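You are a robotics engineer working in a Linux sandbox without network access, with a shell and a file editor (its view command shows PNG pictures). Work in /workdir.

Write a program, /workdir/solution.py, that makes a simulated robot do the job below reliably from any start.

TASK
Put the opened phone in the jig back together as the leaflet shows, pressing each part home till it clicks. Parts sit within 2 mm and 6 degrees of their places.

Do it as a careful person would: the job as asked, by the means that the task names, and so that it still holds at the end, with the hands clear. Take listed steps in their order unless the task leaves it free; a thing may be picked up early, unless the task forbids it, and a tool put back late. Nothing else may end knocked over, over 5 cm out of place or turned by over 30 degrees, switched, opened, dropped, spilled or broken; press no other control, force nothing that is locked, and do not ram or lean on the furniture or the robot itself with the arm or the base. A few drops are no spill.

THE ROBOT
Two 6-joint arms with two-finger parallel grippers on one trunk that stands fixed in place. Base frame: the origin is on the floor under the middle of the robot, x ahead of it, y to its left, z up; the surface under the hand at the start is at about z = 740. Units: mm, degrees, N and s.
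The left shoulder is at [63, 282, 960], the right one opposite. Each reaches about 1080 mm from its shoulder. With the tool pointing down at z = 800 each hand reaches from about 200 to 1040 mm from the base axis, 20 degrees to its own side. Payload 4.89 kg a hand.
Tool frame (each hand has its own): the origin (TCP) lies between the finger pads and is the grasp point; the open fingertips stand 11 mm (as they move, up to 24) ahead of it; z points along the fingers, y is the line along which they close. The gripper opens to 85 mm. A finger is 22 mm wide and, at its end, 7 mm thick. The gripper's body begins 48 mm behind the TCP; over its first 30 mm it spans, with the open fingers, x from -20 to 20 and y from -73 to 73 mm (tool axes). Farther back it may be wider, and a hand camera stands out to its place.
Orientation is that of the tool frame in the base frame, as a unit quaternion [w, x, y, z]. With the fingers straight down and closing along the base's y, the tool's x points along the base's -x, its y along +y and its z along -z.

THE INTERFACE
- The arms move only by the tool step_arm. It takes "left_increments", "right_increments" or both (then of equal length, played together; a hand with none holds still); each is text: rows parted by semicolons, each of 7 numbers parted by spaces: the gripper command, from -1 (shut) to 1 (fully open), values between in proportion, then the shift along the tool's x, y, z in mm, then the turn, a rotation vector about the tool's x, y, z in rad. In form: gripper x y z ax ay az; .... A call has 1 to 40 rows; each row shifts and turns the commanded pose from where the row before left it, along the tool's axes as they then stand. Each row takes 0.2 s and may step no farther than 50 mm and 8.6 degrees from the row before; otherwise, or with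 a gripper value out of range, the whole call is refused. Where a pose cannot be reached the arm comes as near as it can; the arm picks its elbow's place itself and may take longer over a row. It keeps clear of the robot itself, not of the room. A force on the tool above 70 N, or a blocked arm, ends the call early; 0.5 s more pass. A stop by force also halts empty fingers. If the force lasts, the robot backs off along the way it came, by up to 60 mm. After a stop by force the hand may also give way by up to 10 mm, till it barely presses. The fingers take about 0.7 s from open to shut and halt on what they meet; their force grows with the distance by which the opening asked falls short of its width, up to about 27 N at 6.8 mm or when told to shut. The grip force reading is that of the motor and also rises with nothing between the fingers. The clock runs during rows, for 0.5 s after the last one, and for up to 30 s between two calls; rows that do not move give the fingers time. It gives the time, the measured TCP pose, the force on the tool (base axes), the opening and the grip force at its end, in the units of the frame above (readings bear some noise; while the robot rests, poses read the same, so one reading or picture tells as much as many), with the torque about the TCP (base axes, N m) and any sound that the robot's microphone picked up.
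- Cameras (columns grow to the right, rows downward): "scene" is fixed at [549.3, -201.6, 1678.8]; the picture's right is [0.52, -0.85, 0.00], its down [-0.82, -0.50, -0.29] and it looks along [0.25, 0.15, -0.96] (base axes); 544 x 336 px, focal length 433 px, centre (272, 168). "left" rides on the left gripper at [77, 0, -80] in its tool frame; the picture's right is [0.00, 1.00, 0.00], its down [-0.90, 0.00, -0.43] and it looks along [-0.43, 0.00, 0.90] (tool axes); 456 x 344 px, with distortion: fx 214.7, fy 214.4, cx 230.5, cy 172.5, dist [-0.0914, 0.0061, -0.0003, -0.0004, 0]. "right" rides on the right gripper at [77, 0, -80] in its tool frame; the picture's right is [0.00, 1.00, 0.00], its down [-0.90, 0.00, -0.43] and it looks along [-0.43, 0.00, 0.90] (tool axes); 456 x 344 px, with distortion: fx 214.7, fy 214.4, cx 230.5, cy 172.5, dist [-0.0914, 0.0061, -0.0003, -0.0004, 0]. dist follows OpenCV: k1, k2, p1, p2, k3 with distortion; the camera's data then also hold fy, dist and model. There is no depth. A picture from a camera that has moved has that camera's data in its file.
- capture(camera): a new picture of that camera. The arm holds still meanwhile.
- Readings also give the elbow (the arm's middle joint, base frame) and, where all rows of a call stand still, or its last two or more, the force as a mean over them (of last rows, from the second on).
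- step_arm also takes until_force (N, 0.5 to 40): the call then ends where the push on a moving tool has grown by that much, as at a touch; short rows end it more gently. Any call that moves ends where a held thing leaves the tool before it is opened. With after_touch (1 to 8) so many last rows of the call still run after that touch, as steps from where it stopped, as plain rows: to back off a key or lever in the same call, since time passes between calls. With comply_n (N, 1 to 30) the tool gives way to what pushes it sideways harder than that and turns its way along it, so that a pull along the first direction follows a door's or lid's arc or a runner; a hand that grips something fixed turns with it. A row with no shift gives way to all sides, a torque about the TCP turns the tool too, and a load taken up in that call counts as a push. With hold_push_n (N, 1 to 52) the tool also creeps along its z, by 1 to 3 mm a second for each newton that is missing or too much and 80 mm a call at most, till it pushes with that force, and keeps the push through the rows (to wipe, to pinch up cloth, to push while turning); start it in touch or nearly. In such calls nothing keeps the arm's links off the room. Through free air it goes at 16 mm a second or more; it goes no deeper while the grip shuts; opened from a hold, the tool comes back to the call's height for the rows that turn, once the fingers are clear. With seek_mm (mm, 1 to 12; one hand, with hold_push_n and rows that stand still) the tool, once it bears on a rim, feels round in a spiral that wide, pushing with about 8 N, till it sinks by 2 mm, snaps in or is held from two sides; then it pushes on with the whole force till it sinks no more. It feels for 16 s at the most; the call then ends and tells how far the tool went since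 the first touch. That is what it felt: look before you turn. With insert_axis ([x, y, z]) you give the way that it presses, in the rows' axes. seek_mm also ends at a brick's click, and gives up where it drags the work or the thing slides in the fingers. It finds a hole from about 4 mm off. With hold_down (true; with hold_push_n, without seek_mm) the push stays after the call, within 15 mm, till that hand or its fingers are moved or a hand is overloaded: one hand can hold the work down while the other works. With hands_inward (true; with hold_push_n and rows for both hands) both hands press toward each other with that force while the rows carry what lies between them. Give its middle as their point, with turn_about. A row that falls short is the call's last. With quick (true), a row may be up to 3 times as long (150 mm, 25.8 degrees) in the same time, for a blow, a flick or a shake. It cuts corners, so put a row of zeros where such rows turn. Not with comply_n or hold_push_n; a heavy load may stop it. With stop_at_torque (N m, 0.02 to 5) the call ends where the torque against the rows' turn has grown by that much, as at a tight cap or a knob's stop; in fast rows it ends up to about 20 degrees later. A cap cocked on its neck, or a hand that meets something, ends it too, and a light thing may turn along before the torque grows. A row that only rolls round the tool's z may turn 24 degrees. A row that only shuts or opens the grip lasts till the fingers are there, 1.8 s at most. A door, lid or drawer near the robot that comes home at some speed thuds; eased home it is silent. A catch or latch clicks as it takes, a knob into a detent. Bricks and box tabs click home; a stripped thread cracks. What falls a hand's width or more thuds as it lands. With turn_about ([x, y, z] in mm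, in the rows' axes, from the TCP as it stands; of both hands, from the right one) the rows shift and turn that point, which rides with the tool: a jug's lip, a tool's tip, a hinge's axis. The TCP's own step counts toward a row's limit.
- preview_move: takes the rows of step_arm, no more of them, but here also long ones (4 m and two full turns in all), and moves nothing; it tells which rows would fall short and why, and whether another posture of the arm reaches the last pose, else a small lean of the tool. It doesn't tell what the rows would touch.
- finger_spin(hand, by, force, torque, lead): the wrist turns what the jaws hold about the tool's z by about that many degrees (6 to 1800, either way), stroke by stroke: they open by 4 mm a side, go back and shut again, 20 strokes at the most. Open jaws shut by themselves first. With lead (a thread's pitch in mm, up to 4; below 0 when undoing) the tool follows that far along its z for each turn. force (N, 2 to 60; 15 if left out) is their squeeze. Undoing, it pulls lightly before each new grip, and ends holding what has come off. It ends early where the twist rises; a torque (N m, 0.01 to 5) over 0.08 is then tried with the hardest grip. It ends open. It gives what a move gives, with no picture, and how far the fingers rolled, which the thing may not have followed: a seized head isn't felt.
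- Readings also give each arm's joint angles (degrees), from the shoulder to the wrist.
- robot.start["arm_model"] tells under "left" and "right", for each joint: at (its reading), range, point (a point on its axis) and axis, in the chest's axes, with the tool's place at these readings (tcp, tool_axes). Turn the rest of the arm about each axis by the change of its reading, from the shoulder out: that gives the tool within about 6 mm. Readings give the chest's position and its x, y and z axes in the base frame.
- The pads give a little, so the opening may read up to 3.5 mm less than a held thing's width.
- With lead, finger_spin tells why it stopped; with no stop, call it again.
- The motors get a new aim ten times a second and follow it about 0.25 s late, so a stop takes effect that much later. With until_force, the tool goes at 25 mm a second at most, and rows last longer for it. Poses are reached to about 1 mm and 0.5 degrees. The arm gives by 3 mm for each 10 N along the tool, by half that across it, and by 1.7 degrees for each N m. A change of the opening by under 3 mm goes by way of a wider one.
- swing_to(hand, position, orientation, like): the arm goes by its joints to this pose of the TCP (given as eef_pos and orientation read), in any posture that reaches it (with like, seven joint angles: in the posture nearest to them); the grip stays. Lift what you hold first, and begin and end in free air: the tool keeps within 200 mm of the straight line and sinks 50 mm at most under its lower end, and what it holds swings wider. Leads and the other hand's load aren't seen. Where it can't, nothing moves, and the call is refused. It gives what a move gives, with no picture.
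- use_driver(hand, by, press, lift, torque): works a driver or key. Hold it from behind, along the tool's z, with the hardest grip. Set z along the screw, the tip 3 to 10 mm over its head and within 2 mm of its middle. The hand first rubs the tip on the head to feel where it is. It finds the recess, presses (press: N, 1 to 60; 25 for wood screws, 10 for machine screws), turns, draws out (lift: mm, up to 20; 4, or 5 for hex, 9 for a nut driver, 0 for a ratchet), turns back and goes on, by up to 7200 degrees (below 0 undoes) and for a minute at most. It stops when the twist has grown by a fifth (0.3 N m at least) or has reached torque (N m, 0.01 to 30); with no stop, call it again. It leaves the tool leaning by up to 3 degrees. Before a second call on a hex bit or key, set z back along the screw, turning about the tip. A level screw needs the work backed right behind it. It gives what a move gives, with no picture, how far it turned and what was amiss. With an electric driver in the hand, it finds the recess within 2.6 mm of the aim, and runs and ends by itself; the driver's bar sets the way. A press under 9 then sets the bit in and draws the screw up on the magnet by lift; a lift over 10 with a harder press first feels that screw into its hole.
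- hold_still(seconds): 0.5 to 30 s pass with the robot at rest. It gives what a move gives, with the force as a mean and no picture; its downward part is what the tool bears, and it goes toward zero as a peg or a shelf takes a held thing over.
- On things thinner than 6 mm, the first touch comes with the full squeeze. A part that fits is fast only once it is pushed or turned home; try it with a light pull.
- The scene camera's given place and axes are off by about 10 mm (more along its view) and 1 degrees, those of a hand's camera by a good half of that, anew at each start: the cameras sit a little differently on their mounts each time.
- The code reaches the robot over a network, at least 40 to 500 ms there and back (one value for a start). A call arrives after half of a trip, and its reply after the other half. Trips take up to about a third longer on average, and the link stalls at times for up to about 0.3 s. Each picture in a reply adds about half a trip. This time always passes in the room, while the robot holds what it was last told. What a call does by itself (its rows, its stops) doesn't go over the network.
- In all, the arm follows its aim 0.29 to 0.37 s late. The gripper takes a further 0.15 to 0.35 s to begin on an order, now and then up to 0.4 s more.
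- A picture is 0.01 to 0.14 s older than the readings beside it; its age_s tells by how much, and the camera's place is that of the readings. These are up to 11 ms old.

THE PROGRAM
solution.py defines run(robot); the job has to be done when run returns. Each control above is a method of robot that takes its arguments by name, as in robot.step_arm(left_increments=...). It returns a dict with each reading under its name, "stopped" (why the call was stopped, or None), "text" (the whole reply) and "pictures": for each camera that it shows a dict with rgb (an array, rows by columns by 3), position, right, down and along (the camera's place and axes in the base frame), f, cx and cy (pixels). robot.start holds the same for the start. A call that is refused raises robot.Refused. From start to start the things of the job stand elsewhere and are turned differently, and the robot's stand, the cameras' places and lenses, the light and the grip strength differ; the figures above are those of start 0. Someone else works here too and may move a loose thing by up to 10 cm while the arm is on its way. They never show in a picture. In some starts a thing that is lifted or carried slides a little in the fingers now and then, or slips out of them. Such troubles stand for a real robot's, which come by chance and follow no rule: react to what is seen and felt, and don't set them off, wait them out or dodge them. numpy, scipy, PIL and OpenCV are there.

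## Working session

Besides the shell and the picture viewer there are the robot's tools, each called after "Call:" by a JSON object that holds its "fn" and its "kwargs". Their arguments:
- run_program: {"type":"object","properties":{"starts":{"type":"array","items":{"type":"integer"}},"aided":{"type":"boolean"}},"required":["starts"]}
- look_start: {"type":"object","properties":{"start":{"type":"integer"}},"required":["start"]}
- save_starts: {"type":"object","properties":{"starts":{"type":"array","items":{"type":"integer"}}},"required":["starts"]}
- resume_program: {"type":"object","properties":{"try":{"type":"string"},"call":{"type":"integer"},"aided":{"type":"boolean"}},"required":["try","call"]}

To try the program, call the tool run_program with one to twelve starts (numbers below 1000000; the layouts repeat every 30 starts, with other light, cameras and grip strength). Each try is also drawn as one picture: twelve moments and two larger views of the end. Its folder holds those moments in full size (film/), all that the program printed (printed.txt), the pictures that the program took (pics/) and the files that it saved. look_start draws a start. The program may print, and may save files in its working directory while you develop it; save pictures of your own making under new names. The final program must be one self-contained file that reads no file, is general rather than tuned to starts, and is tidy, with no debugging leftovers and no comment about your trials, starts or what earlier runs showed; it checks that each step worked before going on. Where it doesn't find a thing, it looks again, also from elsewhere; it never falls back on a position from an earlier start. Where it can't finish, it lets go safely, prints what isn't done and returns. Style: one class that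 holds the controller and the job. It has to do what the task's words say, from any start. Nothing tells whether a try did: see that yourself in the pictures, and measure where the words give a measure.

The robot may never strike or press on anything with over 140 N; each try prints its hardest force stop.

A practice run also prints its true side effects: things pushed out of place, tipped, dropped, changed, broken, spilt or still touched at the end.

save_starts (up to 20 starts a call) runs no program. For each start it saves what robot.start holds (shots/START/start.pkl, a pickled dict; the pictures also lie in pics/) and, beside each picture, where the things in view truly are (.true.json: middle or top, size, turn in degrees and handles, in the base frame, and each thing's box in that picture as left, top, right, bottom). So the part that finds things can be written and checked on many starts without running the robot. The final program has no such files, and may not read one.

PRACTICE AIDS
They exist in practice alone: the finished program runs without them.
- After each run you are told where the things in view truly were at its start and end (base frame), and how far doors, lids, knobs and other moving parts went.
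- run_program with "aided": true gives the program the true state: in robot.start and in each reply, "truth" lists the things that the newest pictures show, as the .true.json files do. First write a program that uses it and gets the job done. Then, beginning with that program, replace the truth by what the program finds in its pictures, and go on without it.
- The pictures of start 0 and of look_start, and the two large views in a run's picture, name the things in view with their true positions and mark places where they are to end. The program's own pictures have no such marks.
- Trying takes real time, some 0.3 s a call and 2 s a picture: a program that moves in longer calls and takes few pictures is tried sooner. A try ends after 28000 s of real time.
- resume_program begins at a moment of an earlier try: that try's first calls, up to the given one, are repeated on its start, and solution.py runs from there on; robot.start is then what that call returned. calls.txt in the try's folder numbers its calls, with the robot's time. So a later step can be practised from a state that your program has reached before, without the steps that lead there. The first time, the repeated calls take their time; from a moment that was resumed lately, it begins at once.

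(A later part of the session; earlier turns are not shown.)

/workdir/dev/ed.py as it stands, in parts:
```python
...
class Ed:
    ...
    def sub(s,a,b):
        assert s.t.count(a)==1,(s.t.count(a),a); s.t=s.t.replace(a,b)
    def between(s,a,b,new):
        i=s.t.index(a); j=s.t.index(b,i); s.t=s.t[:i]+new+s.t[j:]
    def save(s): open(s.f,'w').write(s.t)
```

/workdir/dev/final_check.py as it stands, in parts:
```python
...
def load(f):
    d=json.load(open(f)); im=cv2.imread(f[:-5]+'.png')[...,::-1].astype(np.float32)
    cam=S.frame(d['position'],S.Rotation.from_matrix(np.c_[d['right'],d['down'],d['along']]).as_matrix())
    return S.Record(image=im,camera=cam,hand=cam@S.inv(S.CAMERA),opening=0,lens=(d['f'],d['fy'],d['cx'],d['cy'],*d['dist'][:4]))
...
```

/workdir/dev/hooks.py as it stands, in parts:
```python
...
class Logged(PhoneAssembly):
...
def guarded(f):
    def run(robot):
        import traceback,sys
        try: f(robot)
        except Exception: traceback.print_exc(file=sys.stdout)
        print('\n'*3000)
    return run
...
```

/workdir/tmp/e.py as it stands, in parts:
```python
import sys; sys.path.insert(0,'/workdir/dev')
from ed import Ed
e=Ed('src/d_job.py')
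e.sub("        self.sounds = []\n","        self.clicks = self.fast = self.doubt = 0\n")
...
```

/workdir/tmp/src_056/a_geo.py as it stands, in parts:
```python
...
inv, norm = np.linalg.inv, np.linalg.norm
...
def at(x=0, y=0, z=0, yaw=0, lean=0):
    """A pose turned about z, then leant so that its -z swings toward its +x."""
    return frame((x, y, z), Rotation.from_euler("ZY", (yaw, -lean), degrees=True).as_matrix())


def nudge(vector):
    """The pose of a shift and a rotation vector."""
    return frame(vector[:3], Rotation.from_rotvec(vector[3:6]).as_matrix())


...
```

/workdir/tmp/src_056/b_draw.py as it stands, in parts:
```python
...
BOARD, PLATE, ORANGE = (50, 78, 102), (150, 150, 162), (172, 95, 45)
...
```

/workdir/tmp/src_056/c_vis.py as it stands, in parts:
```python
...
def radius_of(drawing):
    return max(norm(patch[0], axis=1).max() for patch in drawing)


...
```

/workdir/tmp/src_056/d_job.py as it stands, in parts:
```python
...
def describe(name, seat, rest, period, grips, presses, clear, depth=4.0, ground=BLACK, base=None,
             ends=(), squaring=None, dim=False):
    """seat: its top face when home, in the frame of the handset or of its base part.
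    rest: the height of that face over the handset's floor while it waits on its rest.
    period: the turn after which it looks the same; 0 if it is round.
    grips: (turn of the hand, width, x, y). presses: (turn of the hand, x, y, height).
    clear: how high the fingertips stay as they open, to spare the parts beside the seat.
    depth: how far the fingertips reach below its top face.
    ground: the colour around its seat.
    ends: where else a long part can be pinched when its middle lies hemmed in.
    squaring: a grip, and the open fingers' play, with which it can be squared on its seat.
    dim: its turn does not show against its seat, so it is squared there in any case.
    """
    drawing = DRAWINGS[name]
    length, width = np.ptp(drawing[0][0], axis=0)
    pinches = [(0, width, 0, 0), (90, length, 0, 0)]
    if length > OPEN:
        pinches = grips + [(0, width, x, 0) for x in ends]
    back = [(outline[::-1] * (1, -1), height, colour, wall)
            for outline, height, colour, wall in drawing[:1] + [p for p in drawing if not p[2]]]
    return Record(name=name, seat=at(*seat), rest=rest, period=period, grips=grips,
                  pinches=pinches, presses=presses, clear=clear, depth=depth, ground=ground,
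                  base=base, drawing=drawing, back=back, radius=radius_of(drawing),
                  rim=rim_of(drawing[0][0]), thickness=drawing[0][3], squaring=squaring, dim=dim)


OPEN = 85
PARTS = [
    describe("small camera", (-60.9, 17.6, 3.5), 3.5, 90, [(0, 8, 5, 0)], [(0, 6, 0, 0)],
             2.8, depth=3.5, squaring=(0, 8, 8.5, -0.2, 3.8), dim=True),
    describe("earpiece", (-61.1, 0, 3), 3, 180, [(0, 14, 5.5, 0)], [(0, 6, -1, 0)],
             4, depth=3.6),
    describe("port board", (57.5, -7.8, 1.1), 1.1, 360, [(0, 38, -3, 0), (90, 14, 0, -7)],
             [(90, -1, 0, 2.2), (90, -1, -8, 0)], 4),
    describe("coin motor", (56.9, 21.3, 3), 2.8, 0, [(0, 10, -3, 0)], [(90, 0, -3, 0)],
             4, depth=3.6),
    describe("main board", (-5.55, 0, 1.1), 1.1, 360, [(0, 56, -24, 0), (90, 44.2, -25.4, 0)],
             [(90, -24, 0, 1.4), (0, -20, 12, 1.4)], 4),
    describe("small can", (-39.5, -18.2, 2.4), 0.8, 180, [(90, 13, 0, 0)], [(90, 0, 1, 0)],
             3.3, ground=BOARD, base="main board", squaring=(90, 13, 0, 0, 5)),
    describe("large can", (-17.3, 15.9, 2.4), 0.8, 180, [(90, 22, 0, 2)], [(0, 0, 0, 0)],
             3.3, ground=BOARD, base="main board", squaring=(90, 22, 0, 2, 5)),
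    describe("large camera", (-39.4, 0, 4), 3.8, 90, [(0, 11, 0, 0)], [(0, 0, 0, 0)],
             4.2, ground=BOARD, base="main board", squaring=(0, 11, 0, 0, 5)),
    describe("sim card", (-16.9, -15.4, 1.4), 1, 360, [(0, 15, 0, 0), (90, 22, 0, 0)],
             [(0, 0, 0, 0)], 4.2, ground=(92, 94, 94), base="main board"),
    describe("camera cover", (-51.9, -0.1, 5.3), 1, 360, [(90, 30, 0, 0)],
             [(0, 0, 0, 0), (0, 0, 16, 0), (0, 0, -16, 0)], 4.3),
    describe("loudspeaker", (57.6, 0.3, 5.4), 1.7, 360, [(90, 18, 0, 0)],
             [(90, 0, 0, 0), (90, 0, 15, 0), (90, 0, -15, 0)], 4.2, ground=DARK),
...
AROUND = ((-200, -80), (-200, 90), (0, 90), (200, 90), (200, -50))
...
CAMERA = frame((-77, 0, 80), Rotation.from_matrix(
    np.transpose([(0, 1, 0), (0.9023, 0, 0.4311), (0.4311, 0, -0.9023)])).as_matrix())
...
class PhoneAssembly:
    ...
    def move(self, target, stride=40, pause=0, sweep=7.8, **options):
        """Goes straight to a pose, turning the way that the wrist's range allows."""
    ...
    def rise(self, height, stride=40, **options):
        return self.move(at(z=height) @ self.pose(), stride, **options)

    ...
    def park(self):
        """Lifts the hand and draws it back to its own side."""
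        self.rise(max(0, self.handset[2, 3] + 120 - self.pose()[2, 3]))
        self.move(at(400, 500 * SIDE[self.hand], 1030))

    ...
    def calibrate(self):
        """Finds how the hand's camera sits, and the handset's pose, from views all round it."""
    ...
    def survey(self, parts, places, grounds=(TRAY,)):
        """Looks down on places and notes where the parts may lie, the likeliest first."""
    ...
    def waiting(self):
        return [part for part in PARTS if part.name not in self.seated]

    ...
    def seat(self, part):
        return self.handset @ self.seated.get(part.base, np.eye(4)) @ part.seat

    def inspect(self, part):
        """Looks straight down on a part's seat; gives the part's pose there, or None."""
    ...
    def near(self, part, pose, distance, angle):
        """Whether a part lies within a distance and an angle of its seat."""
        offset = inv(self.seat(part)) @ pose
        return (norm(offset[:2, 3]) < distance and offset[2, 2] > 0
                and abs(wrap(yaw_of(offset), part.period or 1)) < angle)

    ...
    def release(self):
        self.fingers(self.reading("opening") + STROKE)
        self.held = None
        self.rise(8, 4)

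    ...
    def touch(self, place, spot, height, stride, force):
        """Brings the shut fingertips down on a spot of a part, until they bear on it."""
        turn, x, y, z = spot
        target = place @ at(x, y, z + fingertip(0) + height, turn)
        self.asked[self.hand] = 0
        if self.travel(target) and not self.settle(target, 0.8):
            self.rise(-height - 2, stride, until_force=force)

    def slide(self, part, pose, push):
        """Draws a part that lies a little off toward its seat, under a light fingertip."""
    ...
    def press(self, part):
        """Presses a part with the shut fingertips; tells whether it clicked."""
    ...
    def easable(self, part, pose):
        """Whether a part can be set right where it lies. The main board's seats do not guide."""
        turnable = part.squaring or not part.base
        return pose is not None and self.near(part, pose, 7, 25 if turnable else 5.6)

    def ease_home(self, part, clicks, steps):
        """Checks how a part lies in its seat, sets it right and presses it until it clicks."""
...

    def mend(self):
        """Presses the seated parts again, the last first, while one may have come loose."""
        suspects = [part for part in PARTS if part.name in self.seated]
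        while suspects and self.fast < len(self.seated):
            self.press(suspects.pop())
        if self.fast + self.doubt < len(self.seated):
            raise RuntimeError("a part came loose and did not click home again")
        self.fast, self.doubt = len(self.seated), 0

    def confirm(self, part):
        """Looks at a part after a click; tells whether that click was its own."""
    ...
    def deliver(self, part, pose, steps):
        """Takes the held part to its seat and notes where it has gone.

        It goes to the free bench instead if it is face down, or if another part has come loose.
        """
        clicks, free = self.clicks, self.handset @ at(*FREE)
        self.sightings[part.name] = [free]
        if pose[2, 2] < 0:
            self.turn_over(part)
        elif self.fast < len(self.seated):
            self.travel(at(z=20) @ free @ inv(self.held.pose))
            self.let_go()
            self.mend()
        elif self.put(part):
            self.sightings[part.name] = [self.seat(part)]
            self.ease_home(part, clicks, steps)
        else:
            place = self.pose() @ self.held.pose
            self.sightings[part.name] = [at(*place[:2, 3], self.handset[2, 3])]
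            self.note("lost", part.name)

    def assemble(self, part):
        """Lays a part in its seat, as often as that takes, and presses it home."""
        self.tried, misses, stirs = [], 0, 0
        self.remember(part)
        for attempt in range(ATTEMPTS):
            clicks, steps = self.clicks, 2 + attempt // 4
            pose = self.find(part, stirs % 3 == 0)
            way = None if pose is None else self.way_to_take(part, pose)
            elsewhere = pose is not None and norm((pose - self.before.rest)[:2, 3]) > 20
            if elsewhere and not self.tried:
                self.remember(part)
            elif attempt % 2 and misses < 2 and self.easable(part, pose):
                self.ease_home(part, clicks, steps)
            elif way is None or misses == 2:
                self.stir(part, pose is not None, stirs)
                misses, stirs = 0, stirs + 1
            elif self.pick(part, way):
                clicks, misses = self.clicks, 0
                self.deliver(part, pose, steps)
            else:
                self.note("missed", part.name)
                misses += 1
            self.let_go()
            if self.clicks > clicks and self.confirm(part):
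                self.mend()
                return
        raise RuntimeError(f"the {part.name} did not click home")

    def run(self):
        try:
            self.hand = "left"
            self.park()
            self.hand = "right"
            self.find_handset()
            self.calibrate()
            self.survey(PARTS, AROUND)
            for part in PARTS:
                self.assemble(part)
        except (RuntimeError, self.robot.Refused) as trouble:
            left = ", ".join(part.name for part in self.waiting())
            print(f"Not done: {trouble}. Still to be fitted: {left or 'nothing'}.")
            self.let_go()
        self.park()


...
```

```bash
cd /workdir && cat dev/build.sh; cat dev/hooks.py | head -80; echo ----; cat dev/x21.py; echo ----; cat dev/x19.py; echo ---; cat dev/x20.py; echo ---; cat dev/ed.py; ls tmp/sv_* ; cat dev/t30.py | head -60
```

```text
cat /workdir/src/[a-d]_*.py "$@" > /workdir/solution.py


import pickle
np.set_printoptions(suppress=True, precision=2, linewidth=200)
TRUE = {'port board':'green port board','main board':'blue main board','small can':'small shield can','large can':'large shield can','camera cover':'grey camera cover','loudspeaker':'black loudspeaker','battery':'orange-tipped battery','back cover':'teal back cover'}
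class Logged(PhoneAssembly):
    count=0; truth={}; tag='start'; nsound=0
    def picture(self):
        robot=self.robot; outer=self
        class Spy:
            def capture(s,**k):
                r=robot.capture(**k); outer.truth={t['name']:t for t in r.get('truth',[])}; return r
        self.robot=Spy(); v=super().picture(); self.robot=robot
        import inspect as I
        who=[f.function for f in I.stack()[1:4] if f.function not in('look','note')][0]
        self.count+=1; name='v%03d_%s_%s'%(self.count,who,self.tag.replace(' ','_'))
        d=dict(vars(v)); d['image']=v.image.astype(np.uint8); d.update(truth=self.truth,handset=self.handset,held=self.held and vars(self.held),seated=dict(self.seated),arm=self.hand,time=self.reply['time_s'])
        pickle.dump(d,open(name+'.pkl','wb')); return v
    def assemble(self,part):
        self.tag=part.name; print('==',part.name,'t',self.reply['time_s'],'v',self.count); return super().assemble(part)
    def listen(self,r):
        if r.get('heard'): print('   HEARD',repr(r['heard']),'t',r.get('time_s'))
        return super().listen(r)
    def send(self,*a,**k):
        r=super().send(*a,**k)
        if r and ('until_force' not in k or 'left the tool' in self.reply['stopped']): print('   STOPPED',self.reply['stopped'])
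        return r
    def rel(self,T,ref): q=inv(ref)@T; return np.r_[q[:3,3],yaw_of(q)]
    def true(self,name,ref):
        t=self.truth.get(TRUE.get(name,name))
        if not t: return 'true -'
        return 'true %s tilt %s z %s'%(self.rel(at(*t['centre'],t['yaw']),ref)[[0,1,3]],t['tilt'],np.array(t['foot_top_z'])-753)
    def tips(self,name):
        P={p.name:p for p in PARTS}[name]; s=self.seat(P); T=self.pose()
        low=carry(T,[(x,0,-fingertip(self.reading('opening'))) for x in(-11,11)])[:,2].min()-self.handset[2,3]
        return '%s low %.1f op %.1f/%.1f'%(self.rel(T@self.held.pose,s) if self.held else self.rel(T,s)[:2],low,self.reading('opening'),self.reading('grasp_force'))
    def note(self,what,*a):
        P={p.name:p for p in PARTS}
        if what=='calibrated': print(what,self.hand,a[0][:3],np.degrees(a[0][3:6]),'sd %.2f'%a[1],a[2],a[3],'handset',self.rel(self.handset,at(742.67,-49.71,753,-45)),'t',self.reply['time_s'])
        elif what=='measured': print('  measured m%.2f q%.2f'%a[1:3],'tilt %.0f g%d'%(np.degrees(np.arccos(min(1,a[3][2,2]))),a[5]),self.rel(a[3],self.handset),self.true(a[0],a[3]))
        elif what=='examined': print('  examined m%.2f L%.2f'%a[1:3],'tilt %.0f'%np.degrees(np.arccos(min(1,a[3][2,2]))),self.rel(a[3],self.handset),self.true(a[0],a[3]))
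        elif what=='changed': print('  changed %.2f'%a[1],self.rel(a[2],self.handset)[:3])
        elif what in('stirring','stirred','turned'): print('  '+what,a[0],self.rel(self.pose(),self.handset),'f',self.reading('ft_force'),self.reading('joint angles') if what=='turned' else '')
        elif what=='inspected': print('  inspected m%.2f q%.2f'%a[1:3],self.rel(a[3],self.seat(P[a[0]]))[[0,1,3]],self.true(a[0],self.seat(P[a[0]])))
        elif what=='gripped':
            self.picture(); w=a[1]; print('  gripped',w.hand,w.width,'yaw %.0f lean %.0f'%(yaw_of(self.pose()),np.degrees(np.arccos(w.grip[2,2]))),a[2][:3],'op',self.reading('opening'),self.reading('grasp_force'),self.true(a[0],self.pose()@self.held.pose))
        elif what=='over':
            self.picture(); print('  over',self.tips(a[0]),self.true(a[0],self.pose()@self.held.pose))
        elif what in('touched','releasing','released','pressed','squared','sliding','slid'): print('  '+what,self.tips(a[0]),'f',self.reading('ft_force'))
        elif what in('lost','missed'):
            print('  '+what.upper()+' at',self.rel(self.pose(),self.handset),self.reading('opening'),self.reading('grasp_force')); self.picture(); print('     ',self.true(a[0],self.handset))
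        else: print('  '+what,*a)
    def survey(self,parts,places,*a):
        super().survey(parts,places,*a)
        if parts: print('  survey',len(parts),len(places),'t',self.reply['time_s'])
def guarded(f):
    def run(robot):
        import traceback,sys
        try: f(robot)
        except Exception: traceback.print_exc(file=sys.stdout)
        print('\n'*3000)
    return run
run=guarded(lambda robot:Logged(robot).run())
----

def go(robot):
    j=Logged(robot); j.handset=at(742.67,-49.71,753,-45); j.seated['main board']=PARTS[4].seat; j.listen(robot.start)
    def state(tag):
        T=inv(j.handset)@j.pose(); o=j.reading('opening')
        print(tag,j.reply['stopped'],'op',o,j.reading('grasp_force'),'f',j.reading('ft_force'),'yaw %.0f lean %.0f'%(yaw_of(T),np.degrees(np.arccos(T[2,2]))),carry(T,[(x,s*(o/2+7),-fingertip(o)) for s in(-1,1) for x in(-11,11)]).round(1).tolist())
        j.picture()
        for k in (5,8): print('    ',PARTS[k].name,j.true(PARTS[k].name,j.seat(PARTS[k])))
    state('start'); j.fingers(j.reading('opening')+STROKE); state('opened'); j.rise(8,4); state('risen')
run=guarded(go)
----

class X(Logged):
    def show(self):
        self.asked[self.hand]=OPEN
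        self.look(self.handset@at(-35),yaw_of(self.handset)+90,128,4,-4)
        for p in PARTS[:10]: print('    ',p.name,self.true(p.name,self.handset@p.seat if not p.base else self.seat(p)))
    def setup(self):
        print([l for l in self.robot.start['text'].splitlines() if not l.startswith(('left','chest'))])
        self.handset=np.array([[0.7057603351648642, 0.7084506682246677, 0.0, 742.4248551450432], [-0.7084506682246677, 0.7057603351648642, 0.0, -49.94595484240547], [0.0, 0.0, 1.0, 753.3033484069117], [0.0, 0.0, 0.0, 1.0]]); self.mounts['right']=np.array([-0.26, -1.04, 0.15]),CAMERA,np.array([[0.9999976964169969, -0.0003501313448532256, 0.002117680037423293, -3.2195928327789], [0.0003316767848593486, 0.9999620244203931, 0.008708599633663872, 2.8123006124127876], [-0.002120648770997973, -0.008707877187375604, 0.9999598370553087, -3.8789307364210686], [0.0, 0.0, 0.0, 1.0]])
        for p in PARTS[:9]:
            self.seated[p.name]=inv(self.handset)@self.seat(p); self.fast+=1
---

def go(robot):
    j=X(robot); j.setup(); j.listen(robot.start); j.asked['right']=0; j.rise(6,6)
    print(j.clicks,j.fast,j.doubt,j.confirm(PARTS[9])); j.mend(); print(j.clicks,j.fast,j.doubt); j.show()
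run=guarded(go)
---
import sys
class Ed:
    def __init__(s,f): s.f='/workdir/'+f; s.t=open(s.f).read()
    def sub(s,a,b):
        assert s.t.count(a)==1,(s.t.count(a),a); s.t=s.t.replace(a,b)
    def between(s,a,b,new):
        i=s.t.index(a); j=s.t.index(b,i); s.t=s.t[:i]+new+s.t[j:]
    def save(s): open(s.f,'w').write(s.t)
tmp/sv_034_start40.pkl
tmp/sv_034_start41.pkl
tmp/sv_034_start42.pkl
tmp/sv_034_start43.pkl
tmp/sv_034_start44.pkl
tmp/sv_034_start45.pkl
tmp/sv_034_start46.pkl
tmp/sv_034_start47.pkl
tmp/sv_034_start48.pkl
tmp/sv_034_start49.pkl
tmp/sv_036_start47.pkl
tmp/sv_036_start49.pkl
tmp/sv_036_start50.pkl
tmp/sv_036_start51.pkl
tmp/sv_036_start52.pkl
tmp/sv_036_start53.pkl
tmp/sv_036_start54.pkl
tmp/sv_036_start55.pkl
tmp/sv_036_start56.pkl
tmp/sv_036_start57.pkl
tmp/sv_036_start58.pkl
tmp/sv_036_start59.pkl
tmp/sv_038_start60.pkl
tmp/sv_038_start61.pkl
tmp/sv_038_start62.pkl
tmp/sv_038_start63.pkl
tmp/sv_038_start64.pkl
tmp/sv_038_start65.pkl
tmp/sv_038_start66.pkl
tmp/sv_038_start67.pkl
tmp/sv_038_start68.pkl
tmp/sv_038_start69.pkl
tmp/sv_038_start70.pkl
tmp/sv_038_start71.pkl
tmp/sv_040_start84.pkl
tmp/sv_040_start85.pkl
tmp/sv_040_start86.pkl
tmp/sv_040_start87.pkl
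tmp/sv_040_start88.pkl
tmp/sv_040_start89.pkl
tmp/sv_040_start90.pkl
tmp/sv_040_start91.pkl
tmp/sv_040_start92.pkl
tmp/sv_040_start93.pkl
tmp/sv_040_start94.pkl
tmp/sv_040_start95.pkl
tmp/sv_042_start112.pkl
tmp/sv_042_start113.pkl
tmp/sv_048_start114.pkl
tmp/sv_048_start115.pkl
tmp/sv_048_start116.pkl
tmp/sv_048_start117.pkl
tmp/sv_048_start118.pkl
tmp/sv_048_start119.pkl
tmp/sv_048_start120.pkl
tmp/sv_048_start121.pkl
tmp/sv_048_start122.pkl
tmp/sv_048_start123.pkl
tmp/sv_048_start124.pkl
tmp/sv_048_start125.pkl
tmp/sv_057_start600025.pkl
tmp/sv_057_start90020.pkl
"""replays the first pictures of clean runs: survey margins, and the measure scores"""
import sys,glob,json,os,pickle
exec(''.join(open(f).read() for f in sorted(glob.glob('/workdir/src/[a-d]_*.py'))))
cv2.setNumThreads(1)
np.set_printoptions(suppress=True,precision=2,linewidth=200)
_match=match; HITS={}
def match(view,drawing,*a,**k):
    r=_match(view,drawing,*a,**k)
    for p in PARTS:
        if p.drawing is drawing: HITS.setdefault(p.name,[]).extend(r)
    return r
class R:
    def __init__(s,d):
        s.fs=sorted([f for f in glob.glob(d+'/pics/*right.json') if '/000_' not in f],key=lambda f:int(os.path.basename(f).split('_')[0])); s.i=0
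        s.start={'right_opening':85,'chest position':[0,0,960]}
    def capture(s,camera):
        f=s.fs[s.i]; s.i+=1; j=json.load(open(f)); j['rgb']=cv2.imread(f[:-5]+'.png')[...,::-1]; s.last=j
        return {'text':'','pictures':{'right':j}}
class A(PhoneAssembly):
    def look(s,*a,**k): return s.picture()
    def pose(s):
        d=s.robot.last; return frame(d['position'],Rotation.from_matrix(np.c_[d['right'],d['down'],d['along']]).as_matrix())@inv(CAMERA)
def one(d):
    a=A(R(d)); a.find_handset(); a.calibrate(); HITS.clear(); a.survey(PARTS,AROUND)
    pickle.dump((a.handset,a.mounts,dict(HITS)),open('/workdir/tmp/sv_'+os.path.basename(d)+'.pkl','wb'))
    return d
if __name__=='__main__':
    from multiprocessing import Pool
    ds=sorted(sum((glob.glob(f'/workdir/runs/{r}_*') for r in sys.argv[1:]),[]))
    with Pool(2) as p:
        for d in p.imap(one,ds): print(os.path.basename(d),end=' ',flush=True)
```

```bash
cd /workdir && cat > tmp/e60.py <<'EOF'
import sys; sys.path.insert(0,'/workdir/dev')
from ed import Ed
e=Ed('src/d_job.py')
e.sub('''             ends=(), squaring=None, dim=False):''','''             under="back cover", ends=(), squaring=None, dim=False):''')
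e.sub('''    ends: where else''','''    under: the first part that hides it, once that is fitted.
    ends: where else''')
e.sub('''                  base=base, drawing=drawing, back=back, radius=radius_of(drawing),''','''                  base=base, under=under, drawing=drawing, back=back, radius=radius_of(drawing),''')
e.between('PARTS = [','    describe("loudspeaker"','''PARTS = [
    describe("small camera", (-60.9, 17.6, 3.5), 3.5, 90, [(0, 8, 5, 0)], [(0, 6, 0, 0)],
             2.8, depth=3.5, under="camera cover", squaring=(0, 8, 8.5, -0.2, 3.8), dim=True),
    describe("earpiece", (-61.1, 0, 3), 3, 180, [(0, 14, 5.5, 0)], [(0, 6, -1, 0)],
             4, depth=3.6, under="camera cover"),
    describe("port board", (57.5, -7.8, 1.1), 1.1, 360, [(0, 38, -3, 0), (90, 14, 0, -7)],
             [(90, -1, 0, 2.2), (90, -1, -8, 0)], 4, under="loudspeaker"),
    describe("coin motor", (56.9, 21.3, 3), 2.8, 0, [(0, 10, -3, 0)], [(90, 0, -3, 0)],
             4, depth=3.6, under="loudspeaker"),
    describe("main board", (-5.55, 0, 1.1), 1.1, 360, [(0, 56, -24, 0), (90, 44.2, -25.4, 0)],
             [(90, -24, 0, 1.4), (0, -20, 12, 1.4)], 4, under="small can"),
    describe("small can", (-39.5, -18.2, 2.4), 0.8, 180, [(90, 13, 0, 0)], [(90, 0, 1, 0)], 3.3,
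             ground=BOARD, base="main board", under="camera cover", squaring=(90, 13, 0, 0, 5)),
    describe("large can", (-17.3, 15.9, 2.4), 0.8, 180, [(90, 22, 0, 2)], [(0, 0, 0, 0)],
             3.3, ground=BOARD, base="main board", squaring=(90, 22, 0, 2, 5)),
    describe("large camera", (-39.4, 0, 4), 3.8, 90, [(0, 11, 0, 0)], [(0, 0, 0, 0)],
             5, ground=BOARD, base="main board", under="camera cover", squaring=(0, 11, 0, 0, 5)),
    describe("sim card", (-16.9, -15.4, 1.4), 1, 360, [(0, 15, 0, 0), (90, 22, 0, 0)],
             [(0, 0, 0, 0)], 5.6, ground=(92, 94, 94), base="main board"),
    describe("camera cover", (-51.9, -0.1, 5.3), 1, 360, [(90, 30, 0, 0)],
             [(0, 0, 0, 0), (0, 0, 16, 0), (0, 0, -16, 0)], 5),
''')
e.between('    def mend(self):','        if self.fast + self.doubt','''    def strayed(self, part):
        """Whether a fitted part that nothing hides is seen to have left its seat."""
        if part.under in self.seated:
            return False
        pose = self.inspect(part)
        return pose is None or not self.near(part, pose, 2, 6)

    def mend(self):
        """Goes through the fitted parts, the last first, while one may have come loose.

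        Each is pressed again; one that has left its seat has to be fitted anew.
        """
        suspects = [part for part in PARTS if part.name in self.seated]
        while suspects and self.fast < len(self.seated):
            part = suspects.pop()
            if self.strayed(part):
                del self.seated[part.name]
            else:
                self.press(part)
''')
e.sub('''        """Lays a part in its seat, as often as that takes, and presses it home."""''','''        """Lays a part in its seat, as often as that takes, and presses it home.

        It breaks off where an earlier part has to be fitted anew.
        """''')
e.sub('''            elif attempt % 2 and misses < 2 and self.easable(part, pose):''','''            elif (attempt % 2 or attempt == 0) and misses < 2 and self.easable(part, pose):''')
e.sub('''                self.mend()
                return
        raise RuntimeError(f"the {part.name} did not click home")
''','''                self.mend()
            if part not in self.waiting()[:1]:
                return
        raise RuntimeError(f"the {part.name} did not click home")

    def assemble_all(self):
        for _ in range(2 * len(PARTS)):
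            self.assemble(self.waiting()[0])
            if not self.waiting():
                return
        raise RuntimeError("parts kept coming loose")
''')
e.sub('''            for part in PARTS:
                self.assemble(part)
''','''            self.assemble_all()
''')
e.save()
EOF
python3 tmp/e60.py && grep -n "Record" src/a_geo.py; cat runs/059*/printed.txt | head -20; sed -n 425,436p runs/057_start600025/calls.txt | cut -c1-200; python3 - <<'EOF'
import pickle,numpy as np
for n in('600025','90020'):
    h,m,_=pickle.load(open(f'/workdir/tmp/sv_057_start{n}.pkl','rb')); print(h.round(3),m['right'][0])
EOF
grep -h calibrated runs/05*/printed.txt | head
```

```text
8:from types import SimpleNamespace as Record
start None op 22.2 13.0 f [0.2, -0.8, -0.5] yaw 91 lean 24 [[-4.5, -19.2, 4.1], [-4.7, 0.8, 13.1], [-40.7, -19.6, 4.1], [-40.9, 0.4, 13.1]]
     small can true [-1.89  0.55 -5.  ] tilt 2 z [3. 6.]
     sim card true [-0.45  0.58 -0.  ] tilt 2 z [ 9. 11.]
opened None op 26.2 0.0 f [0.5, -0.1, -0.4] yaw 91 lean 24 [[-2.5, -19.2, 4.4], [-2.7, 0.8, 13.5], [-42.7, -19.7, 4.4], [-42.9, 0.4, 13.5]]
     small can true [ -3.3    0.55 -11.  ] tilt 0 z [2. 5.]
     sim card true [-0.45  0.58  1.  ] tilt 0 z [3. 4.]
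risen None op 26.2 0.1 f [-0.7, -0.2, 0.8] yaw 91 lean 24 [[-3.3, -19.1, 11.6], [-3.5, 1.0, 20.7], [-43.5, -19.5, 11.6], [-43.7, 0.5, 20.6]]
     small can true [ -3.3    0.55 -11.  ] tilt 0 z [2. 5.]
     sim card true [-0.45  0.58  1.  ] tilt 0 z [3. 4.]











425 646.1 s step_arm
426 648.1 s step_arm
427 649.4 s step_arm
428 652.1 s step_arm
429 653.3 s step_arm
430 654.4 s step_arm
431 655.5 s step_arm
432 657.7 s step_arm
433 659.0 s step_arm
434 661.0 s step_arm
435 661.0 s capture
436 664.2 s step_arm
[[ 7.0900e-01  7.0500e-01  0.0000e+00  7.4327e+02]
 [-7.0500e-01  7.0900e-01  0.0000e+00 -5.0078e+01]
 [ 0.0000e+00  0.0000e+00  1.0000e+00  7.5293e+02]
 [ 0.0000e+00  0.0000e+00  0.0000e+00  1.0000e+00]] [2.35807222e-15 2.98439737e-15 8.52766108e-15]
[[ 7.08000e-01  7.07000e-01  0.00000e+00  7.42649e+02]
 [-7.07000e-01  7.08000e-01  0.00000e+00 -5.03300e+01]
 [ 0.00000e+00  0.00000e+00  1.00000e+00  7.53050e+02]
 [ 0.00000e+00  0.00000e+00  0.00000e+00  1.00000e+00]] [-3.36964919e-16 -2.92111738e-15  2.75981158e-15]
calibrated right [-3.21  2.84 -3.87] [-0.46  0.14 -0.05] sd 0.15 8 [-0.26 -1.04  0.11  0.1 ] handset [-0.01 -0.31  0.24 -0.04] t 39.8
calibrated right [-1.41  9.21  4.77] [0.23 0.66 0.15] sd 0.22 8 [ 0.84 -0.4   2.27 -1.59] handset [-0.08  0.18  2.03 -0.05] t 38.2
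calibrated right [-4.42  3.39 11.15] [0.34 0.32 0.48] sd 0.17 8 [-0.54  0.67  0.19  0.03] handset [-0.01 -0.33  0.17  0.  ] t 33.5
calibrated right [-1.52  9.44  4.69] [0.24 0.68 0.11] sd 0.19 8 [ 0.84 -0.49  2.41 -1.62] handset [0.01 0.28 2.36 0.04] t 37.2
calibrated right [ -2.96  -2.29 -14.46] [ 0.17 -0.38 -0.17] sd 0.16 8 [ 0.63 -0.84 -0.13  1.11] handset [-0.25 -0.18 -0.22 -0.09] t 39.7
calibrated right [  1.32   1.64 -16.83] [ 0.17 -0.68  1.05] sd 0.13 8 [-0.13 -1.06  0.25  3.17] handset [-0.34 -0.08  0.19 -0.09] t 35.5
```

```bash
cd /workdir && python3 - <<'EOF'
import sys; sys.path.insert(0,'/workdir/dev')
from ed import Ed
e=Ed('src/d_job.py')
e.sub('if part not in self.waiting()[:1]:','if part.name in self.seated or part is not self.waiting()[0]:')
e.save()
EOF
cat > dev/x22.py <<'EOF'

def go(robot):
    j=Logged(robot); j.handset=at(742.67,-49.71,753,-45)
    for p in PARTS[:8]:
        j.seated[p.name]=inv(j.handset)@j.seat(p)
    j.fast=7; j.asked['right']=18
    j.release(); j.calibrate()
    for p in PARTS[:9]: j.sightings[p.name]=[j.seat(p)]
    j.survey(PARTS[9:],AROUND)
    print('fast',j.fast)
    j.ease_home(PARTS[8],0,2); print(j.confirm(PARTS[8]),j.fast,len(j.seated)); j.mend(); print(list(j.seated),j.fast)
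    j.assemble_all(); j.park()
run=guarded(go)
EOF
sh dev/build.sh dev/hooks.py dev/x22.py
```

```text
(no output)
```

Call:
{"fn": "resume_program", "kwargs": {"try": "057_start600025", "call": 431, "aided": true}}

```text
start 600025: the program ran to its end; ended at 1879 s after 633 calls; force stops 0; side effects: none; picture: runs/060_start600025/film.png
truly, at the start (base frame, mm): earpiece middle [703.0, 121.0, 755.0], turned -42.0 degrees; green port board middle [955.0, -189.0, 755.0], turned -49.0 degrees; blue main board middle [589.0, 94.0, 754.0], turned 48.0 degrees; large shield can middle [619.0, 22.0, 753.0], turned -42.0 degrees; small shield can middle [659.0, 69.0, 753.0], turned -42.0 degrees; large camera middle [698.0, 209.0, 755.0], turned -42.0 degrees; sim card middle [1018.0, -137.0, 753.0], turned -49.0 degrees; grey camera cover middle [649.0, 164.0, 752.0], turned -42.0 degrees; black loudspeaker middle [915.0, -144.0, 753.0], turned -49.0 degrees; orange-tipped battery middle [872.0, -221.0, 756.0], turned 131.0 degrees; teal back cover middle [874.0, 22.0, 758.0], turned -47.0 degrees; blue parts rest middle [647.0, 120.0, 746.0], turned -42.0 degrees; open handset middle [742.0, -50.0, 754.0], turned -45.0 degrees; phone leaflet middle [975.0, 154.0, 873.0], turned -42.0 degrees
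truly, at the end (base frame, mm): earpiece middle [705.0, -1.0, 757.0], turned -50.0 degrees; small camera middle [717.0, 11.0, 759.0], turned 45.0 degrees; coin motor middle [803.0, -69.0, 759.0], turned -97.0 degrees; green port board middle [783.0, -90.0, 757.0], turned -46.0 degrees; blue main board middle [744.0, -40.0, 757.0], turned -45.0 degrees; large shield can middle [743.0, -16.0, 759.0], turned -44.0 degrees; small shield can middle [691.0, -16.0, 756.0], turned -48.0 degrees; large camera middle [716.0, -12.0, 759.0], turned 45.0 degrees; sim card middle [721.0, -38.0, 757.0], turned -43.0 degrees; grey camera cover middle [649.0, 164.0, 752.0], turned -42.0 degrees; black loudspeaker middle [915.0, -144.0, 753.0], turned -49.0 degrees; orange-tipped battery middle [872.0, -221.0, 756.0], turned 131.0 degrees; teal back cover middle [874.0, 22.0, 758.0], turned -47.0 degrees; open handset middle [748.0, -44.0, 756.0], turned -45.0 degrees; blue parts rest middle [647.0, 120.0, 746.0], turned -42.0 degrees; blue parts rest middle [874.0, 22.0, 749.0], turned -47.0 degrees
```

```bash
cd /workdir; grep -v '^$' runs/060_start600025/printed.txt | cut -c1-190 | head -150
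```

```text
calibrated right [  0.12   2.18 -11.96] [0.2  0.16 0.06] sd 0.17 8 [-0.72  0.71  0.2   0.1   0.06 -0.  ] handset [-0.62  0.01  0.23 -0.12] t 685.6
  survey 4 5 t 701.4
fast 7
  inspected m0.75 q0.62 [-0.94  0.28  1.72] true [0.2  0.53 1.12] tilt 0 z [3. 4.]
   HEARD 'snap' t 713.0
  pressed [0.49 0.1 ] low 2.5 op 0.2/13.6 f [-0.4, 0.8, 1.5]
  inspected m0.76 q0.70 [-0.47  0.47  1.25] true [0.2  0.53 2.12] tilt 0 z [2. 3.]
  done sim card True
True 8 9
  inspected m0.75 q0.62 [-0.31  0.29  2.18] true [0.2  0.53 2.12] tilt 0 z [2. 3.]
  pressed [0.48 2.08] low 1.8 op 0.2/13.2 f [-1.9, -0.8, 8.6]
  inspected m0.62 q0.98 [0.35 0.38 0.14] true [ 0.75 -0.07 90.12] tilt 0 z [1. 6.]
  pressed [ 0.18 -0.22] low 5.0 op 0.2/13.4 f [-2.2, 1.9, 8.7]
  inspected m0.70 q1.00 [0.15 0.19 1.46] true [0.53 0.34 1.12] tilt 0 z [1. 4.]
  pressed [0.32 0.69] low 3.1 op 0.2/12.9 f [-1.7, -1.2, 8.4]
  inspected m0.65 q0.97 [ -2.22   0.95 -10.97] true [ -1.94   1.15 -10.88] tilt 0 z [2. 5.]
['small camera', 'earpiece', 'port board', 'coin motor', 'main board', 'large can', 'large camera', 'sim card'] 8
== small can t 768.2 v 19
  measured m0.68 q0.97 tilt 1 g4 [-47.19 -17.38   5.41 -10.65] true [ 0.13  0.33 -0.22] tilt 0 z [2. 5.]
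  examined m1.57 L0.92 tilt 0 [-47.07 -17.24   5.39 -10.93] true [0.05 0.21 0.05] tilt 0 z [2. 5.]
  inspected m0.65 q0.95 [ -2.27   1.09 -10.94] true [ -1.94   1.15 -10.88] tilt 0 z [2. 5.]
  squared [-1.87  1.08] low 3.9 op 11.5/0.0 f [0.0, 0.9, 2.7]
  inspected m0.67 q0.95 [ -2.74   0.8  -10.84] true [ -2.65   0.44 -10.88] tilt 1 z [2. 5.]
  squared [-3.71  0.93] low 2.5 op 11.4/0.1 f [-0.9, 0.8, 4.9]
  measured m0.66 q0.93 tilt 1 g5 [-52.82 -18.41   5.06   0.7 ] true [ 0.19 -0.1  -0.58] tilt 2 z [2. 5.]
  examined m1.56 L0.92 tilt 1 [-52.84 -18.5    5.24   0.51] true [ 0.15  0.   -0.37] tilt 2 z [2. 5.]
   STOPPED stopped in row 3 (right hand): the held thing left the tool; the commanded pose is now the measured one
  gripped right 11.0 yaw 135 lean 20 [1.58 0.18 1.42] op 7.8 0.1 true [ 0.1  -3.95 -6.29] tilt 11 z [0. 5.]
  MISSED at [ -53.64  -17.63   37.07 -179.48] 7.8 0.0
      true [-52.64 -22.72  -6.88] tilt 9 z [0. 5.]
  examined m1.52 L0.86 tilt 11 [-53.45 -22.87   4.51 173.75] true [  -0.59    0.04 -179.61] tilt 9 z [0. 5.]
  gripped right 13.0 yaw 38 lean 20 [2.79 0.13 0.66] op 10.0 0.5 true [1.96 1.51 1.11] tilt 11 z [1. 5.]
  MISSED at [-56.31 -24.14  34.57  83.04] 10.0 0.1
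      true [-51.22 -21.3   -6.88] tilt 9 z [0. 6.]
  examined m1.44 L0.90 tilt 9 [-52.14 -21.33   4.9  173.94] true [ -0.65   0.12 179.95] tilt 9 z [0. 6.]
  stirring 20 [-52.29 -20.1   29.47  45.14] f [1.0, -0.4, -0.1] 
  stirred drag [-61.96 -29.1   28.57  44.98] f [16.9, 3.1, 10.5] 
  examined m1.50 L0.88 tilt 10 [-52.59 -21.3    4.76 172.91] true [   0.29    0.25 -179.94] tilt 9 z [1. 6.]
  gripped right 11.0 yaw -52 lean 20 [2.93 0.12 1.61] op 7.1 0.8 true [0.77 1.15 0.12] tilt 5 z [1. 5.]
  MISSED at [-53.83 -24.21  36.77  -7.14] 7.1 0.0
      true [-51.23 -19.89  -7.88] tilt 10 z [0. 6.]
  examined m1.44 L0.85 tilt 12 [-51.87 -20.11   4.84 172.64] true [  -0.3     0.01 -179.26] tilt 10 z [0. 6.]
  gripped right 11.0 yaw 127 lean 24 [ 2.73 -1.24  1.34] op 7.4 0.6 true [-0.41 -0.68  0.79] tilt 12 z [0. 5.]
  MISSED at [-57.66 -23.23  35.97 172.57] 7.0 0.1
      true [-52.64 -19.89  -7.88] tilt 10 z [0. 6.]
  examined m1.53 L0.87 tilt 10 [-52.76 -19.88   4.6  172.68] true [   0.11    0.22 -179.71] tilt 10 z [0. 6.]
  stirring 20 [-50.45 -19.25  29.87  75.3 ] f [-0.2, 0.3, 1.1] 
  stirred drag [-53.68 -29.3   27.77  75.61] f [17.8, 12.0, 9.3] 
  examined m1.50 L0.91 tilt 12 [-54.06 -22.59   4.25 171.07] true [   0.18    0.34 -179.78] tilt 12 z [0. 6.]
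  blocked small can [ 2.   -1.37  5.13]
  MISSED at [-58.5  -26.34  39.17  80.14] 19.7 0.0
      true [-53.34 -22.01  -9.88] tilt 12 z [0. 6.]
  examined m1.50 L0.92 tilt 10 [-53.95 -22.18   4.27 171.43] true [ -0.37  -0.08 179.53] tilt 12 z [0. 6.]
  gripped right 11.0 yaw -54 lean 20 [1.27 1.29 2.42] op 7.1 0.3 true [ 0.2  -1.21  0.65] tilt 11 z [0. 5.]
  MISSED at [-57.02 -23.15  36.47  -8.65] 6.9 0.1
      true [-53.34 -22.01  -8.88] tilt 12 z [0. 6.]
  examined m1.51 L0.92 tilt 11 [-53.85 -22.24   4.35 171.69] true [  -0.25   -0.07 -179.52] tilt 12 z [0. 6.]
  stirring 20 [ -55.53  -22.8    30.27 -164.71] f [0.1, 0.6, 1.0] 
  stirred drag [ -78.85  -29.78   23.97 -164.71] f [-0.8, 0.4, 0.6] 
  examined m1.50 L0.91 tilt 12 [-54.55 -22.1    4.24  -5.31] true [ 0.3  -0.75  0.7 ] tilt 12 z [0. 6.]
  blocked small can [ 1.81 -0.84  5.17]
  MISSED at [-58.92 -25.21  41.17  83.32] 18.9 0.1
      true [-53.34 -22.01  -5.88] tilt 12 z [0. 6.]
  examined m1.47 L0.91 tilt 11 [-53.73 -22.41   4.37  -5.07] true [0.1  0.22 0.31] tilt 12 z [0. 6.]
  gripped right 11.0 yaw 130 lean 24 [1.73 0.58 3.37] op 8.8 1.8 true [-0.    0.72  0.16] tilt 12 z [0. 6.]
  MISSED at [-56.87 -25.98  38.57 175.11] 8.2 0.0
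      true [-53.34 -22.01  -5.88] tilt 11 z [0. 6.]
  examined m1.49 L0.89 tilt 12 [-53.95 -21.86   4.52  -5.01] true [ 0.34 -0.34  0.39] tilt 11 z [0. 6.]
  stirring 20 [-52.36 -20.46  29.77  45.01] f [-0.1, 0.0, 1.4] 
  stirred drag [-62.45 -29.6   29.07  44.96] f [16.2, 3.0, 10.2] 
  examined m1.46 L0.89 tilt 11 [-55.3  -22.74   4.03  -5.51] true [-0.34 -0.16  0.66] tilt 11 z [0. 5.]
  gripped right 13.0 yaw 39 lean 20 [ 2.63 -0.39  3.21] op 9.6 0.1 true [ 0.7   0.09 -0.59] tilt 11 z [0. 5.]
  MISSED at [-58.57 -24.57  36.57  83.71] 10.0 0.0
      true [-54.76 -22.02  -6.88] tilt 11 z [0. 5.]
  examined m1.48 L0.88 tilt 11 [-55.1  -22.58   4.25 173.68] true [  -0.08   -0.37 -179.47] tilt 11 z [0. 5.]
  gripped right 11.0 yaw -51 lean 20 [ 2.66 -0.3   3.54] op 9.0 0.2 true [0.21 0.7  0.44] tilt 11 z [0. 5.]
  MISSED at [-56.3  -26.69  38.27  -6.34] 9.0 0.0
      true [-54.76 -22.02  -6.88] tilt 11 z [0. 5.]
  examined m1.52 L0.89 tilt 10 [-54.74 -21.99   4.16 173.31] true [   0.18    0.19 -179.39] tilt 11 z [0. 5.]
  stirring 20 [-53.35 -21.02  29.57  75.32] f [-0.3, 0.2, 0.8] 
  stirred drag [-56.65 -30.86  28.37  75.56] f [18.9, 13.7, 10.5] 
  examined m1.51 L0.91 tilt 9 [-54.82 -22.48   4.35 173.12] true [  -0.64    0.32 -179.35] tilt 11 z [0. 5.]
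  gripped right 13.0 yaw 37 lean 20 [ 1.26 -0.85  1.87] op 10.9 0.7 true [-1.02  0.37 -0.33] tilt 11 z [0. 5.]
  MISSED at [-56.73 -24.28  36.67  82.45] 10.9 1.1
      true [-54.76 -22.02  -7.88] tilt 11 z [ 8. 13.]
  examined m1.42 L0.91 tilt 10 [-57.12 -21.75   4.36 172.27] true [  -0.01   -0.23 -179.31] tilt 10 z [0. 5.]
  gripped right 11.0 yaw 127 lean 22 [ 2.15 -0.42  2.03] op 7.3 0.0 true [-0.74 -1.14  0.72] tilt 10 z [0. 5.]
  MISSED at [-61.4  -25.43  36.37 172.11] 7.3 0.1
      true [-57.59 -22.02  -7.88] tilt 9 z [0. 5.]
  examined m1.47 L0.89 tilt 9 [-57.46 -22.21   3.96 172.81] true [   0.3    -0.05 -179.93] tilt 9 z [0. 5.]
  stirring 20 [-58.37 -20.54  29.67 104.92] f [0.4, 0.4, 0.6] 
  stirred drag [-56.37 -30.01  28.17 105.04] f [11.6, 18.7, 10.2] 
  examined m1.55 L0.90 tilt 6 [-57.91 -21.74   3.73 172.56] true [ -0.29   0.45 179.77] tilt 9 z [0. 5.]
  gripped right 11.0 yaw 127 lean 20 [ 1.23 -0.47  3.15] op 8.7 0.0 true [-0.24 -1.62  0.6 ] tilt 9 z [0. 5.]
  MISSED at [-58.01 -22.87  36.37 172.62] 8.7 0.0
      true [-58.29 -22.73  -6.88] tilt 9 z [0. 5.]
  examined m1.57 L0.90 tilt 6 [-58.64 -22.56   3.95 174.46] true [ -0.17   0.27 178.98] tilt 9 z [0. 5.]
  gripped right 13.0 yaw 39 lean 20 [-0.05 -1.16  3.39] op 10.0 0.6 true [ -1.01   2.63 -14.29] tilt 10 z [0. 5.]
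  MISSED at [-57.09 -23.08  36.97  84.44] 9.9 0.1
      true [-57.59 -20.61 -19.88] tilt 9 z [0. 5.]
  examined m1.55 L0.90 tilt 9 [-58.1  -20.43   4.12 -19.16] true [ 0.37 -0.14  0.  ] tilt 9 z [0. 5.]
  stirring 20 [-56.82 -19.26  29.47  44.99] f [0.6, 0.1, 0.4] 
  stirred drag [-64.65 -28.12  28.87  44.79] f [22.9, -0.3, 11.5] 
  examined m1.52 L0.90 tilt 9 [-58.32 -21.15   4.08 158.81] true [ -0.     0.52 179.64] tilt 10 z [0. 5.]
  gripped right 13.0 yaw 23 lean 20 [ 1.37 -0.16  3.49] op 10.7 1.2 true [-0.7   0.87 -4.47] tilt 17 z [0. 7.]
  MISSED at [-60.97 -25.71  36.87  68.4 ] 9.9 0.0
      true [-57.59 -20.61 -25.88] tilt 10 z [0. 5.]
  examined m1.50 L0.89 tilt 7 [-58.02 -20.44   4.12 154.93] true [ -0.29   0.19 179.6 ] tilt 10 z [0. 5.]
  gripped right 11.0 yaw -70 lean 20 [ 0.9  -0.16  1.8 ] op 8.3 0.1 true [ 2.98 -1.62  9.31] tilt 14 z [0. 6.]
  MISSED at [-58.44 -20.61  34.87 -25.17] 8.3 0.1
      true [-56.17 -23.43 -15.88] tilt 14 z [0. 6.]
  examined m1.48 L0.91 tilt 14 [-57.26 -23.35   4.59 164.33] true [  -0.6    -0.18 -179.94] tilt 14 z [0. 6.]
  stirring 20 [-55.82 -21.24  30.17  75.  ] f [-0.2, 0.2, 1.1] 
  stirred drag [-61.01 -40.63  26.17  74.99] f [0.3, 0.6, 1.6] 
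  examined m1.53 L0.90 tilt 10 [-58.28 -23.28   4.   -10.86] true [ 0.5  -0.1  -0.36] tilt 11 z [0. 5.]
  gripped right 11.0 yaw -56 lean 20 [ 0.81 -2.57  3.49] op 9.2 2.9 true [-0.    3.96  4.2 ] tilt 10 z [0. 5.]
  MISSED at [-63.17 -25.08  38.27 -10.55] 8.1 0.1
      true [-57.59 -22.02  -6.88] tilt 9 z [0. 5.]
  examined m1.56 L0.91 tilt 8 [-58.14 -22.26   4.14 173.73] true [ -0.21  -0.15 179.82] tilt 9 z [0. 5.]
calibrated left [-1.38  1.4  -2.41] [ 0.06 -0.57  0.54] sd 0.28 8 [ 0.41 -0.16  0.56  0.04  0.01  0.01] handset [-0.12  0.23  0.03  0.1 ] t 1752.6
   STOPPED stopped in row 5 (left hand): the held thing left the tool; the commanded pose is now the measured one
  gripped left 13.0 yaw -142 lean 20 [ 2.01 -0.97  3.02] op 20.7 1.4 true [-1.08  2.02  6.59] tilt 10 z [0. 5.]
  MISSED at [-62.98 -23.72  37.77 -96.74] 10.3 0.1
      true [-60.29 -19.9   -0.1 ] tilt 10 z [0. 5.]
  examined m1.58 L0.91 tilt 11 [-60.29 -19.74   4.14  -0.18] true [-0.41 -0.23  0.42] tilt 10 z [0. 5.]
  stirring 20 [-61.06 -18.13  30.07 104.9 ] f [-0.6, 1.0, 2.3] 
  stirred drag [-58.04 -29.66  28.17 104.86] f [9.3, 13.5, 7.8] 
  examined m1.53 L0.91 tilt 16 [ -58.2   -21.71    7.41 -172.85] true [ -0.33   0.87 179.8 ] tilt 16 z [2. 9.]
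  gripped right 11.0 yaw 142 lean 20 [ 1.12 -0.41  1.76] op 7.2 0.1 true [ 0.7   4.68 -3.18] tilt 16 z [1. 7.]
  MISSED at [ -54.86  -26.49   38.97 -172.93] 7.2 0.0
      true [-58.16 -14.96   5.9 ] tilt 15 z [1. 8.]
  examined m1.55 L0.91 tilt 13 [-58.46 -15.06   6.19   4.24] true [ 0.55 -0.37 -0.64] tilt 15 z [1. 7.]
  gripped right 13.0 yaw 50 lean 20 [0.9  0.53 1.04] op 10.9 1.3 true [-0.23  0.96 -6.42] tilt 14 z [0. 6.]
  MISSED at [-57.67 -18.71  37.07  95.33] 10.1 0.0
      true [-60.28 -12.83  -3.1 ] tilt 11 z [1. 6.]
Traceback (most recent call last):
  File "solution.py", line 1390, in run
    try: f(robot)
         ~^^^^^^^
  File "solution.py", line 1406, in go
    j.assemble_all(); j.park()
    ~~~~~~~~~~~~~~^^
  File "solution.py", line 1309, in assemble_all
    self.assemble(self.waiting()[0])
    ~~~~~~~~~~~~~^^^^^^^^^^^^^^^^^^^
  File "solution.py", line 1351, in assemble
    self.tag=part.name; print('==',part.name,'t',self.reply['time_s'],'v',self.count); return super().assemble(part)
                                                                                              ~~~~~~~~~~~~~~~~^^^^^^
  File "solution.py", line 1305, in assemble
    raise RuntimeError(f"the {part.name} did not click home")
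```

```bash
cd /workdir && grep -h "stirred drag" runs/0[2-5]*/printed.txt | sed 's/.* f \[//; s/\].*//' | awk -F, '{printf "%.0f ", sqrt($1*$1+$2*$2)}'; echo; cat > dev/x23.py <<'EOF'

def setup(robot):
    j=Logged(robot); j.handset=at(742.67,-49.71,753,-45)@at(-0.62,0.01,0.23,-0.12)
    j.mounts['right']=np.array([-0.72,0.71,0.2]),CAMERA@at(0.1,0.06,0),nudge(np.r_[0.12,2.18,-11.96,np.radians([0.2,0.16,0.06])])
    for p in PARTS[:8]:
        j.seated[p.name]=inv(j.handset)@j.seat(p)
    j.fast=7; j.asked['right']=18
    j.release()
    for p in PARTS[:9]: j.sightings[p.name]=[j.seat(p)]
    return j
EOF
cat > dev/x24.py <<'EOF'

def go(robot):
    j=setup(robot); p=PARTS[5]
    for push in (1.3,2,3.5):
        pose=j.inspect(p)
        if j.clicks: break
        j.slide(p,pose,push)
    j.inspect(p)
    if not j.clicks: j.press(p); j.inspect(p)
    j.touch(j.seat(PARTS[6]),PARTS[6].presses[0],4.5,0.5,1.5)
    try:
        j.move(j.pose()@at(3),1,hold_push_n=3,until_force=7); print(j.reply['text'][:600])
    except robot.Refused as e: print('refused',e)
    j.rise(8,4)
run=guarded(go)
EOF
sh dev/build.sh dev/hooks.py dev/x23.py dev/x24.py
```

```text
19 1 4 3 4 2 1 2 2 1 1 2 2 2 2 3 11 5 5 5 2 1 2 2 0 4 1 1 2 1 2 2 4 4 5 4 5 1 1 2 1 1 1 1 2 1 0 3 3 1 0 1 2 2 1 1 1 2 1 1 2 1 3 1 3 2 2 3 2 0 
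```

Call:
{"fn": "resume_program", "kwargs": {"try": "057_start600025", "call": 431, "aided": true}}

```text
start 600025: the program ran to its end; ended at 688 s after 19 calls; force stops 0; side effects: none; picture: runs/061_start600025/film.png
truly, at the start (base frame, mm): earpiece middle [703.0, 121.0, 755.0], turned -42.0 degrees; green port board middle [955.0, -189.0, 755.0], turned -49.0 degrees; blue main board middle [589.0, 94.0, 754.0], turned 48.0 degrees; large shield can middle [619.0, 22.0, 753.0], turned -42.0 degrees; small shield can middle [659.0, 69.0, 753.0], turned -42.0 degrees; large camera middle [698.0, 209.0, 755.0], turned -42.0 degrees; sim card middle [1018.0, -137.0, 753.0], turned -49.0 degrees; grey camera cover middle [649.0, 164.0, 752.0], turned -42.0 degrees; black loudspeaker middle [915.0, -144.0, 753.0], turned -49.0 degrees; orange-tipped battery middle [872.0, -221.0, 756.0], turned 131.0 degrees; teal back cover middle [874.0, 22.0, 758.0], turned -47.0 degrees; blue parts rest middle [647.0, 120.0, 746.0], turned -42.0 degrees; open handset middle [742.0, -50.0, 754.0], turned -45.0 degrees; phone leaflet middle [975.0, 154.0, 873.0], turned -42.0 degrees
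truly, at the end (base frame, mm): earpiece middle [699.0, -7.0, 755.0], turned -49.0 degrees; small camera middle [712.0, 5.0, 755.0], turned 45.0 degrees; green port board middle [778.0, -96.0, 755.0], turned -45.0 degrees; blue main board middle [739.0, -46.0, 754.0], turned -45.0 degrees; large shield can middle [738.0, -22.0, 755.0], turned -44.0 degrees; small shield can middle [698.0, -31.0, 755.0], turned -44.0 degrees; large camera middle [711.0, -18.0, 756.0], turned 46.0 degrees; sim card middle [716.0, -45.0, 756.0], turned -44.0 degrees; grey camera cover middle [649.0, 164.0, 752.0], turned -42.0 degrees; black loudspeaker middle [915.0, -144.0, 753.0], turned -49.0 degrees; orange-tipped battery middle [872.0, -221.0, 756.0], turned 131.0 degrees; teal back cover middle [874.0, 22.0, 758.0], turned -47.0 degrees; open handset middle [743.0, -50.0, 754.0], turned -45.0 degrees; blue parts rest middle [874.0, 22.0, 749.0], turned -47.0 degrees; blue parts rest middle [647.0, 120.0, 746.0], turned -42.0 degrees; blue parts rest middle [937.0, -165.0, 746.0], turned -49.0 degrees
```

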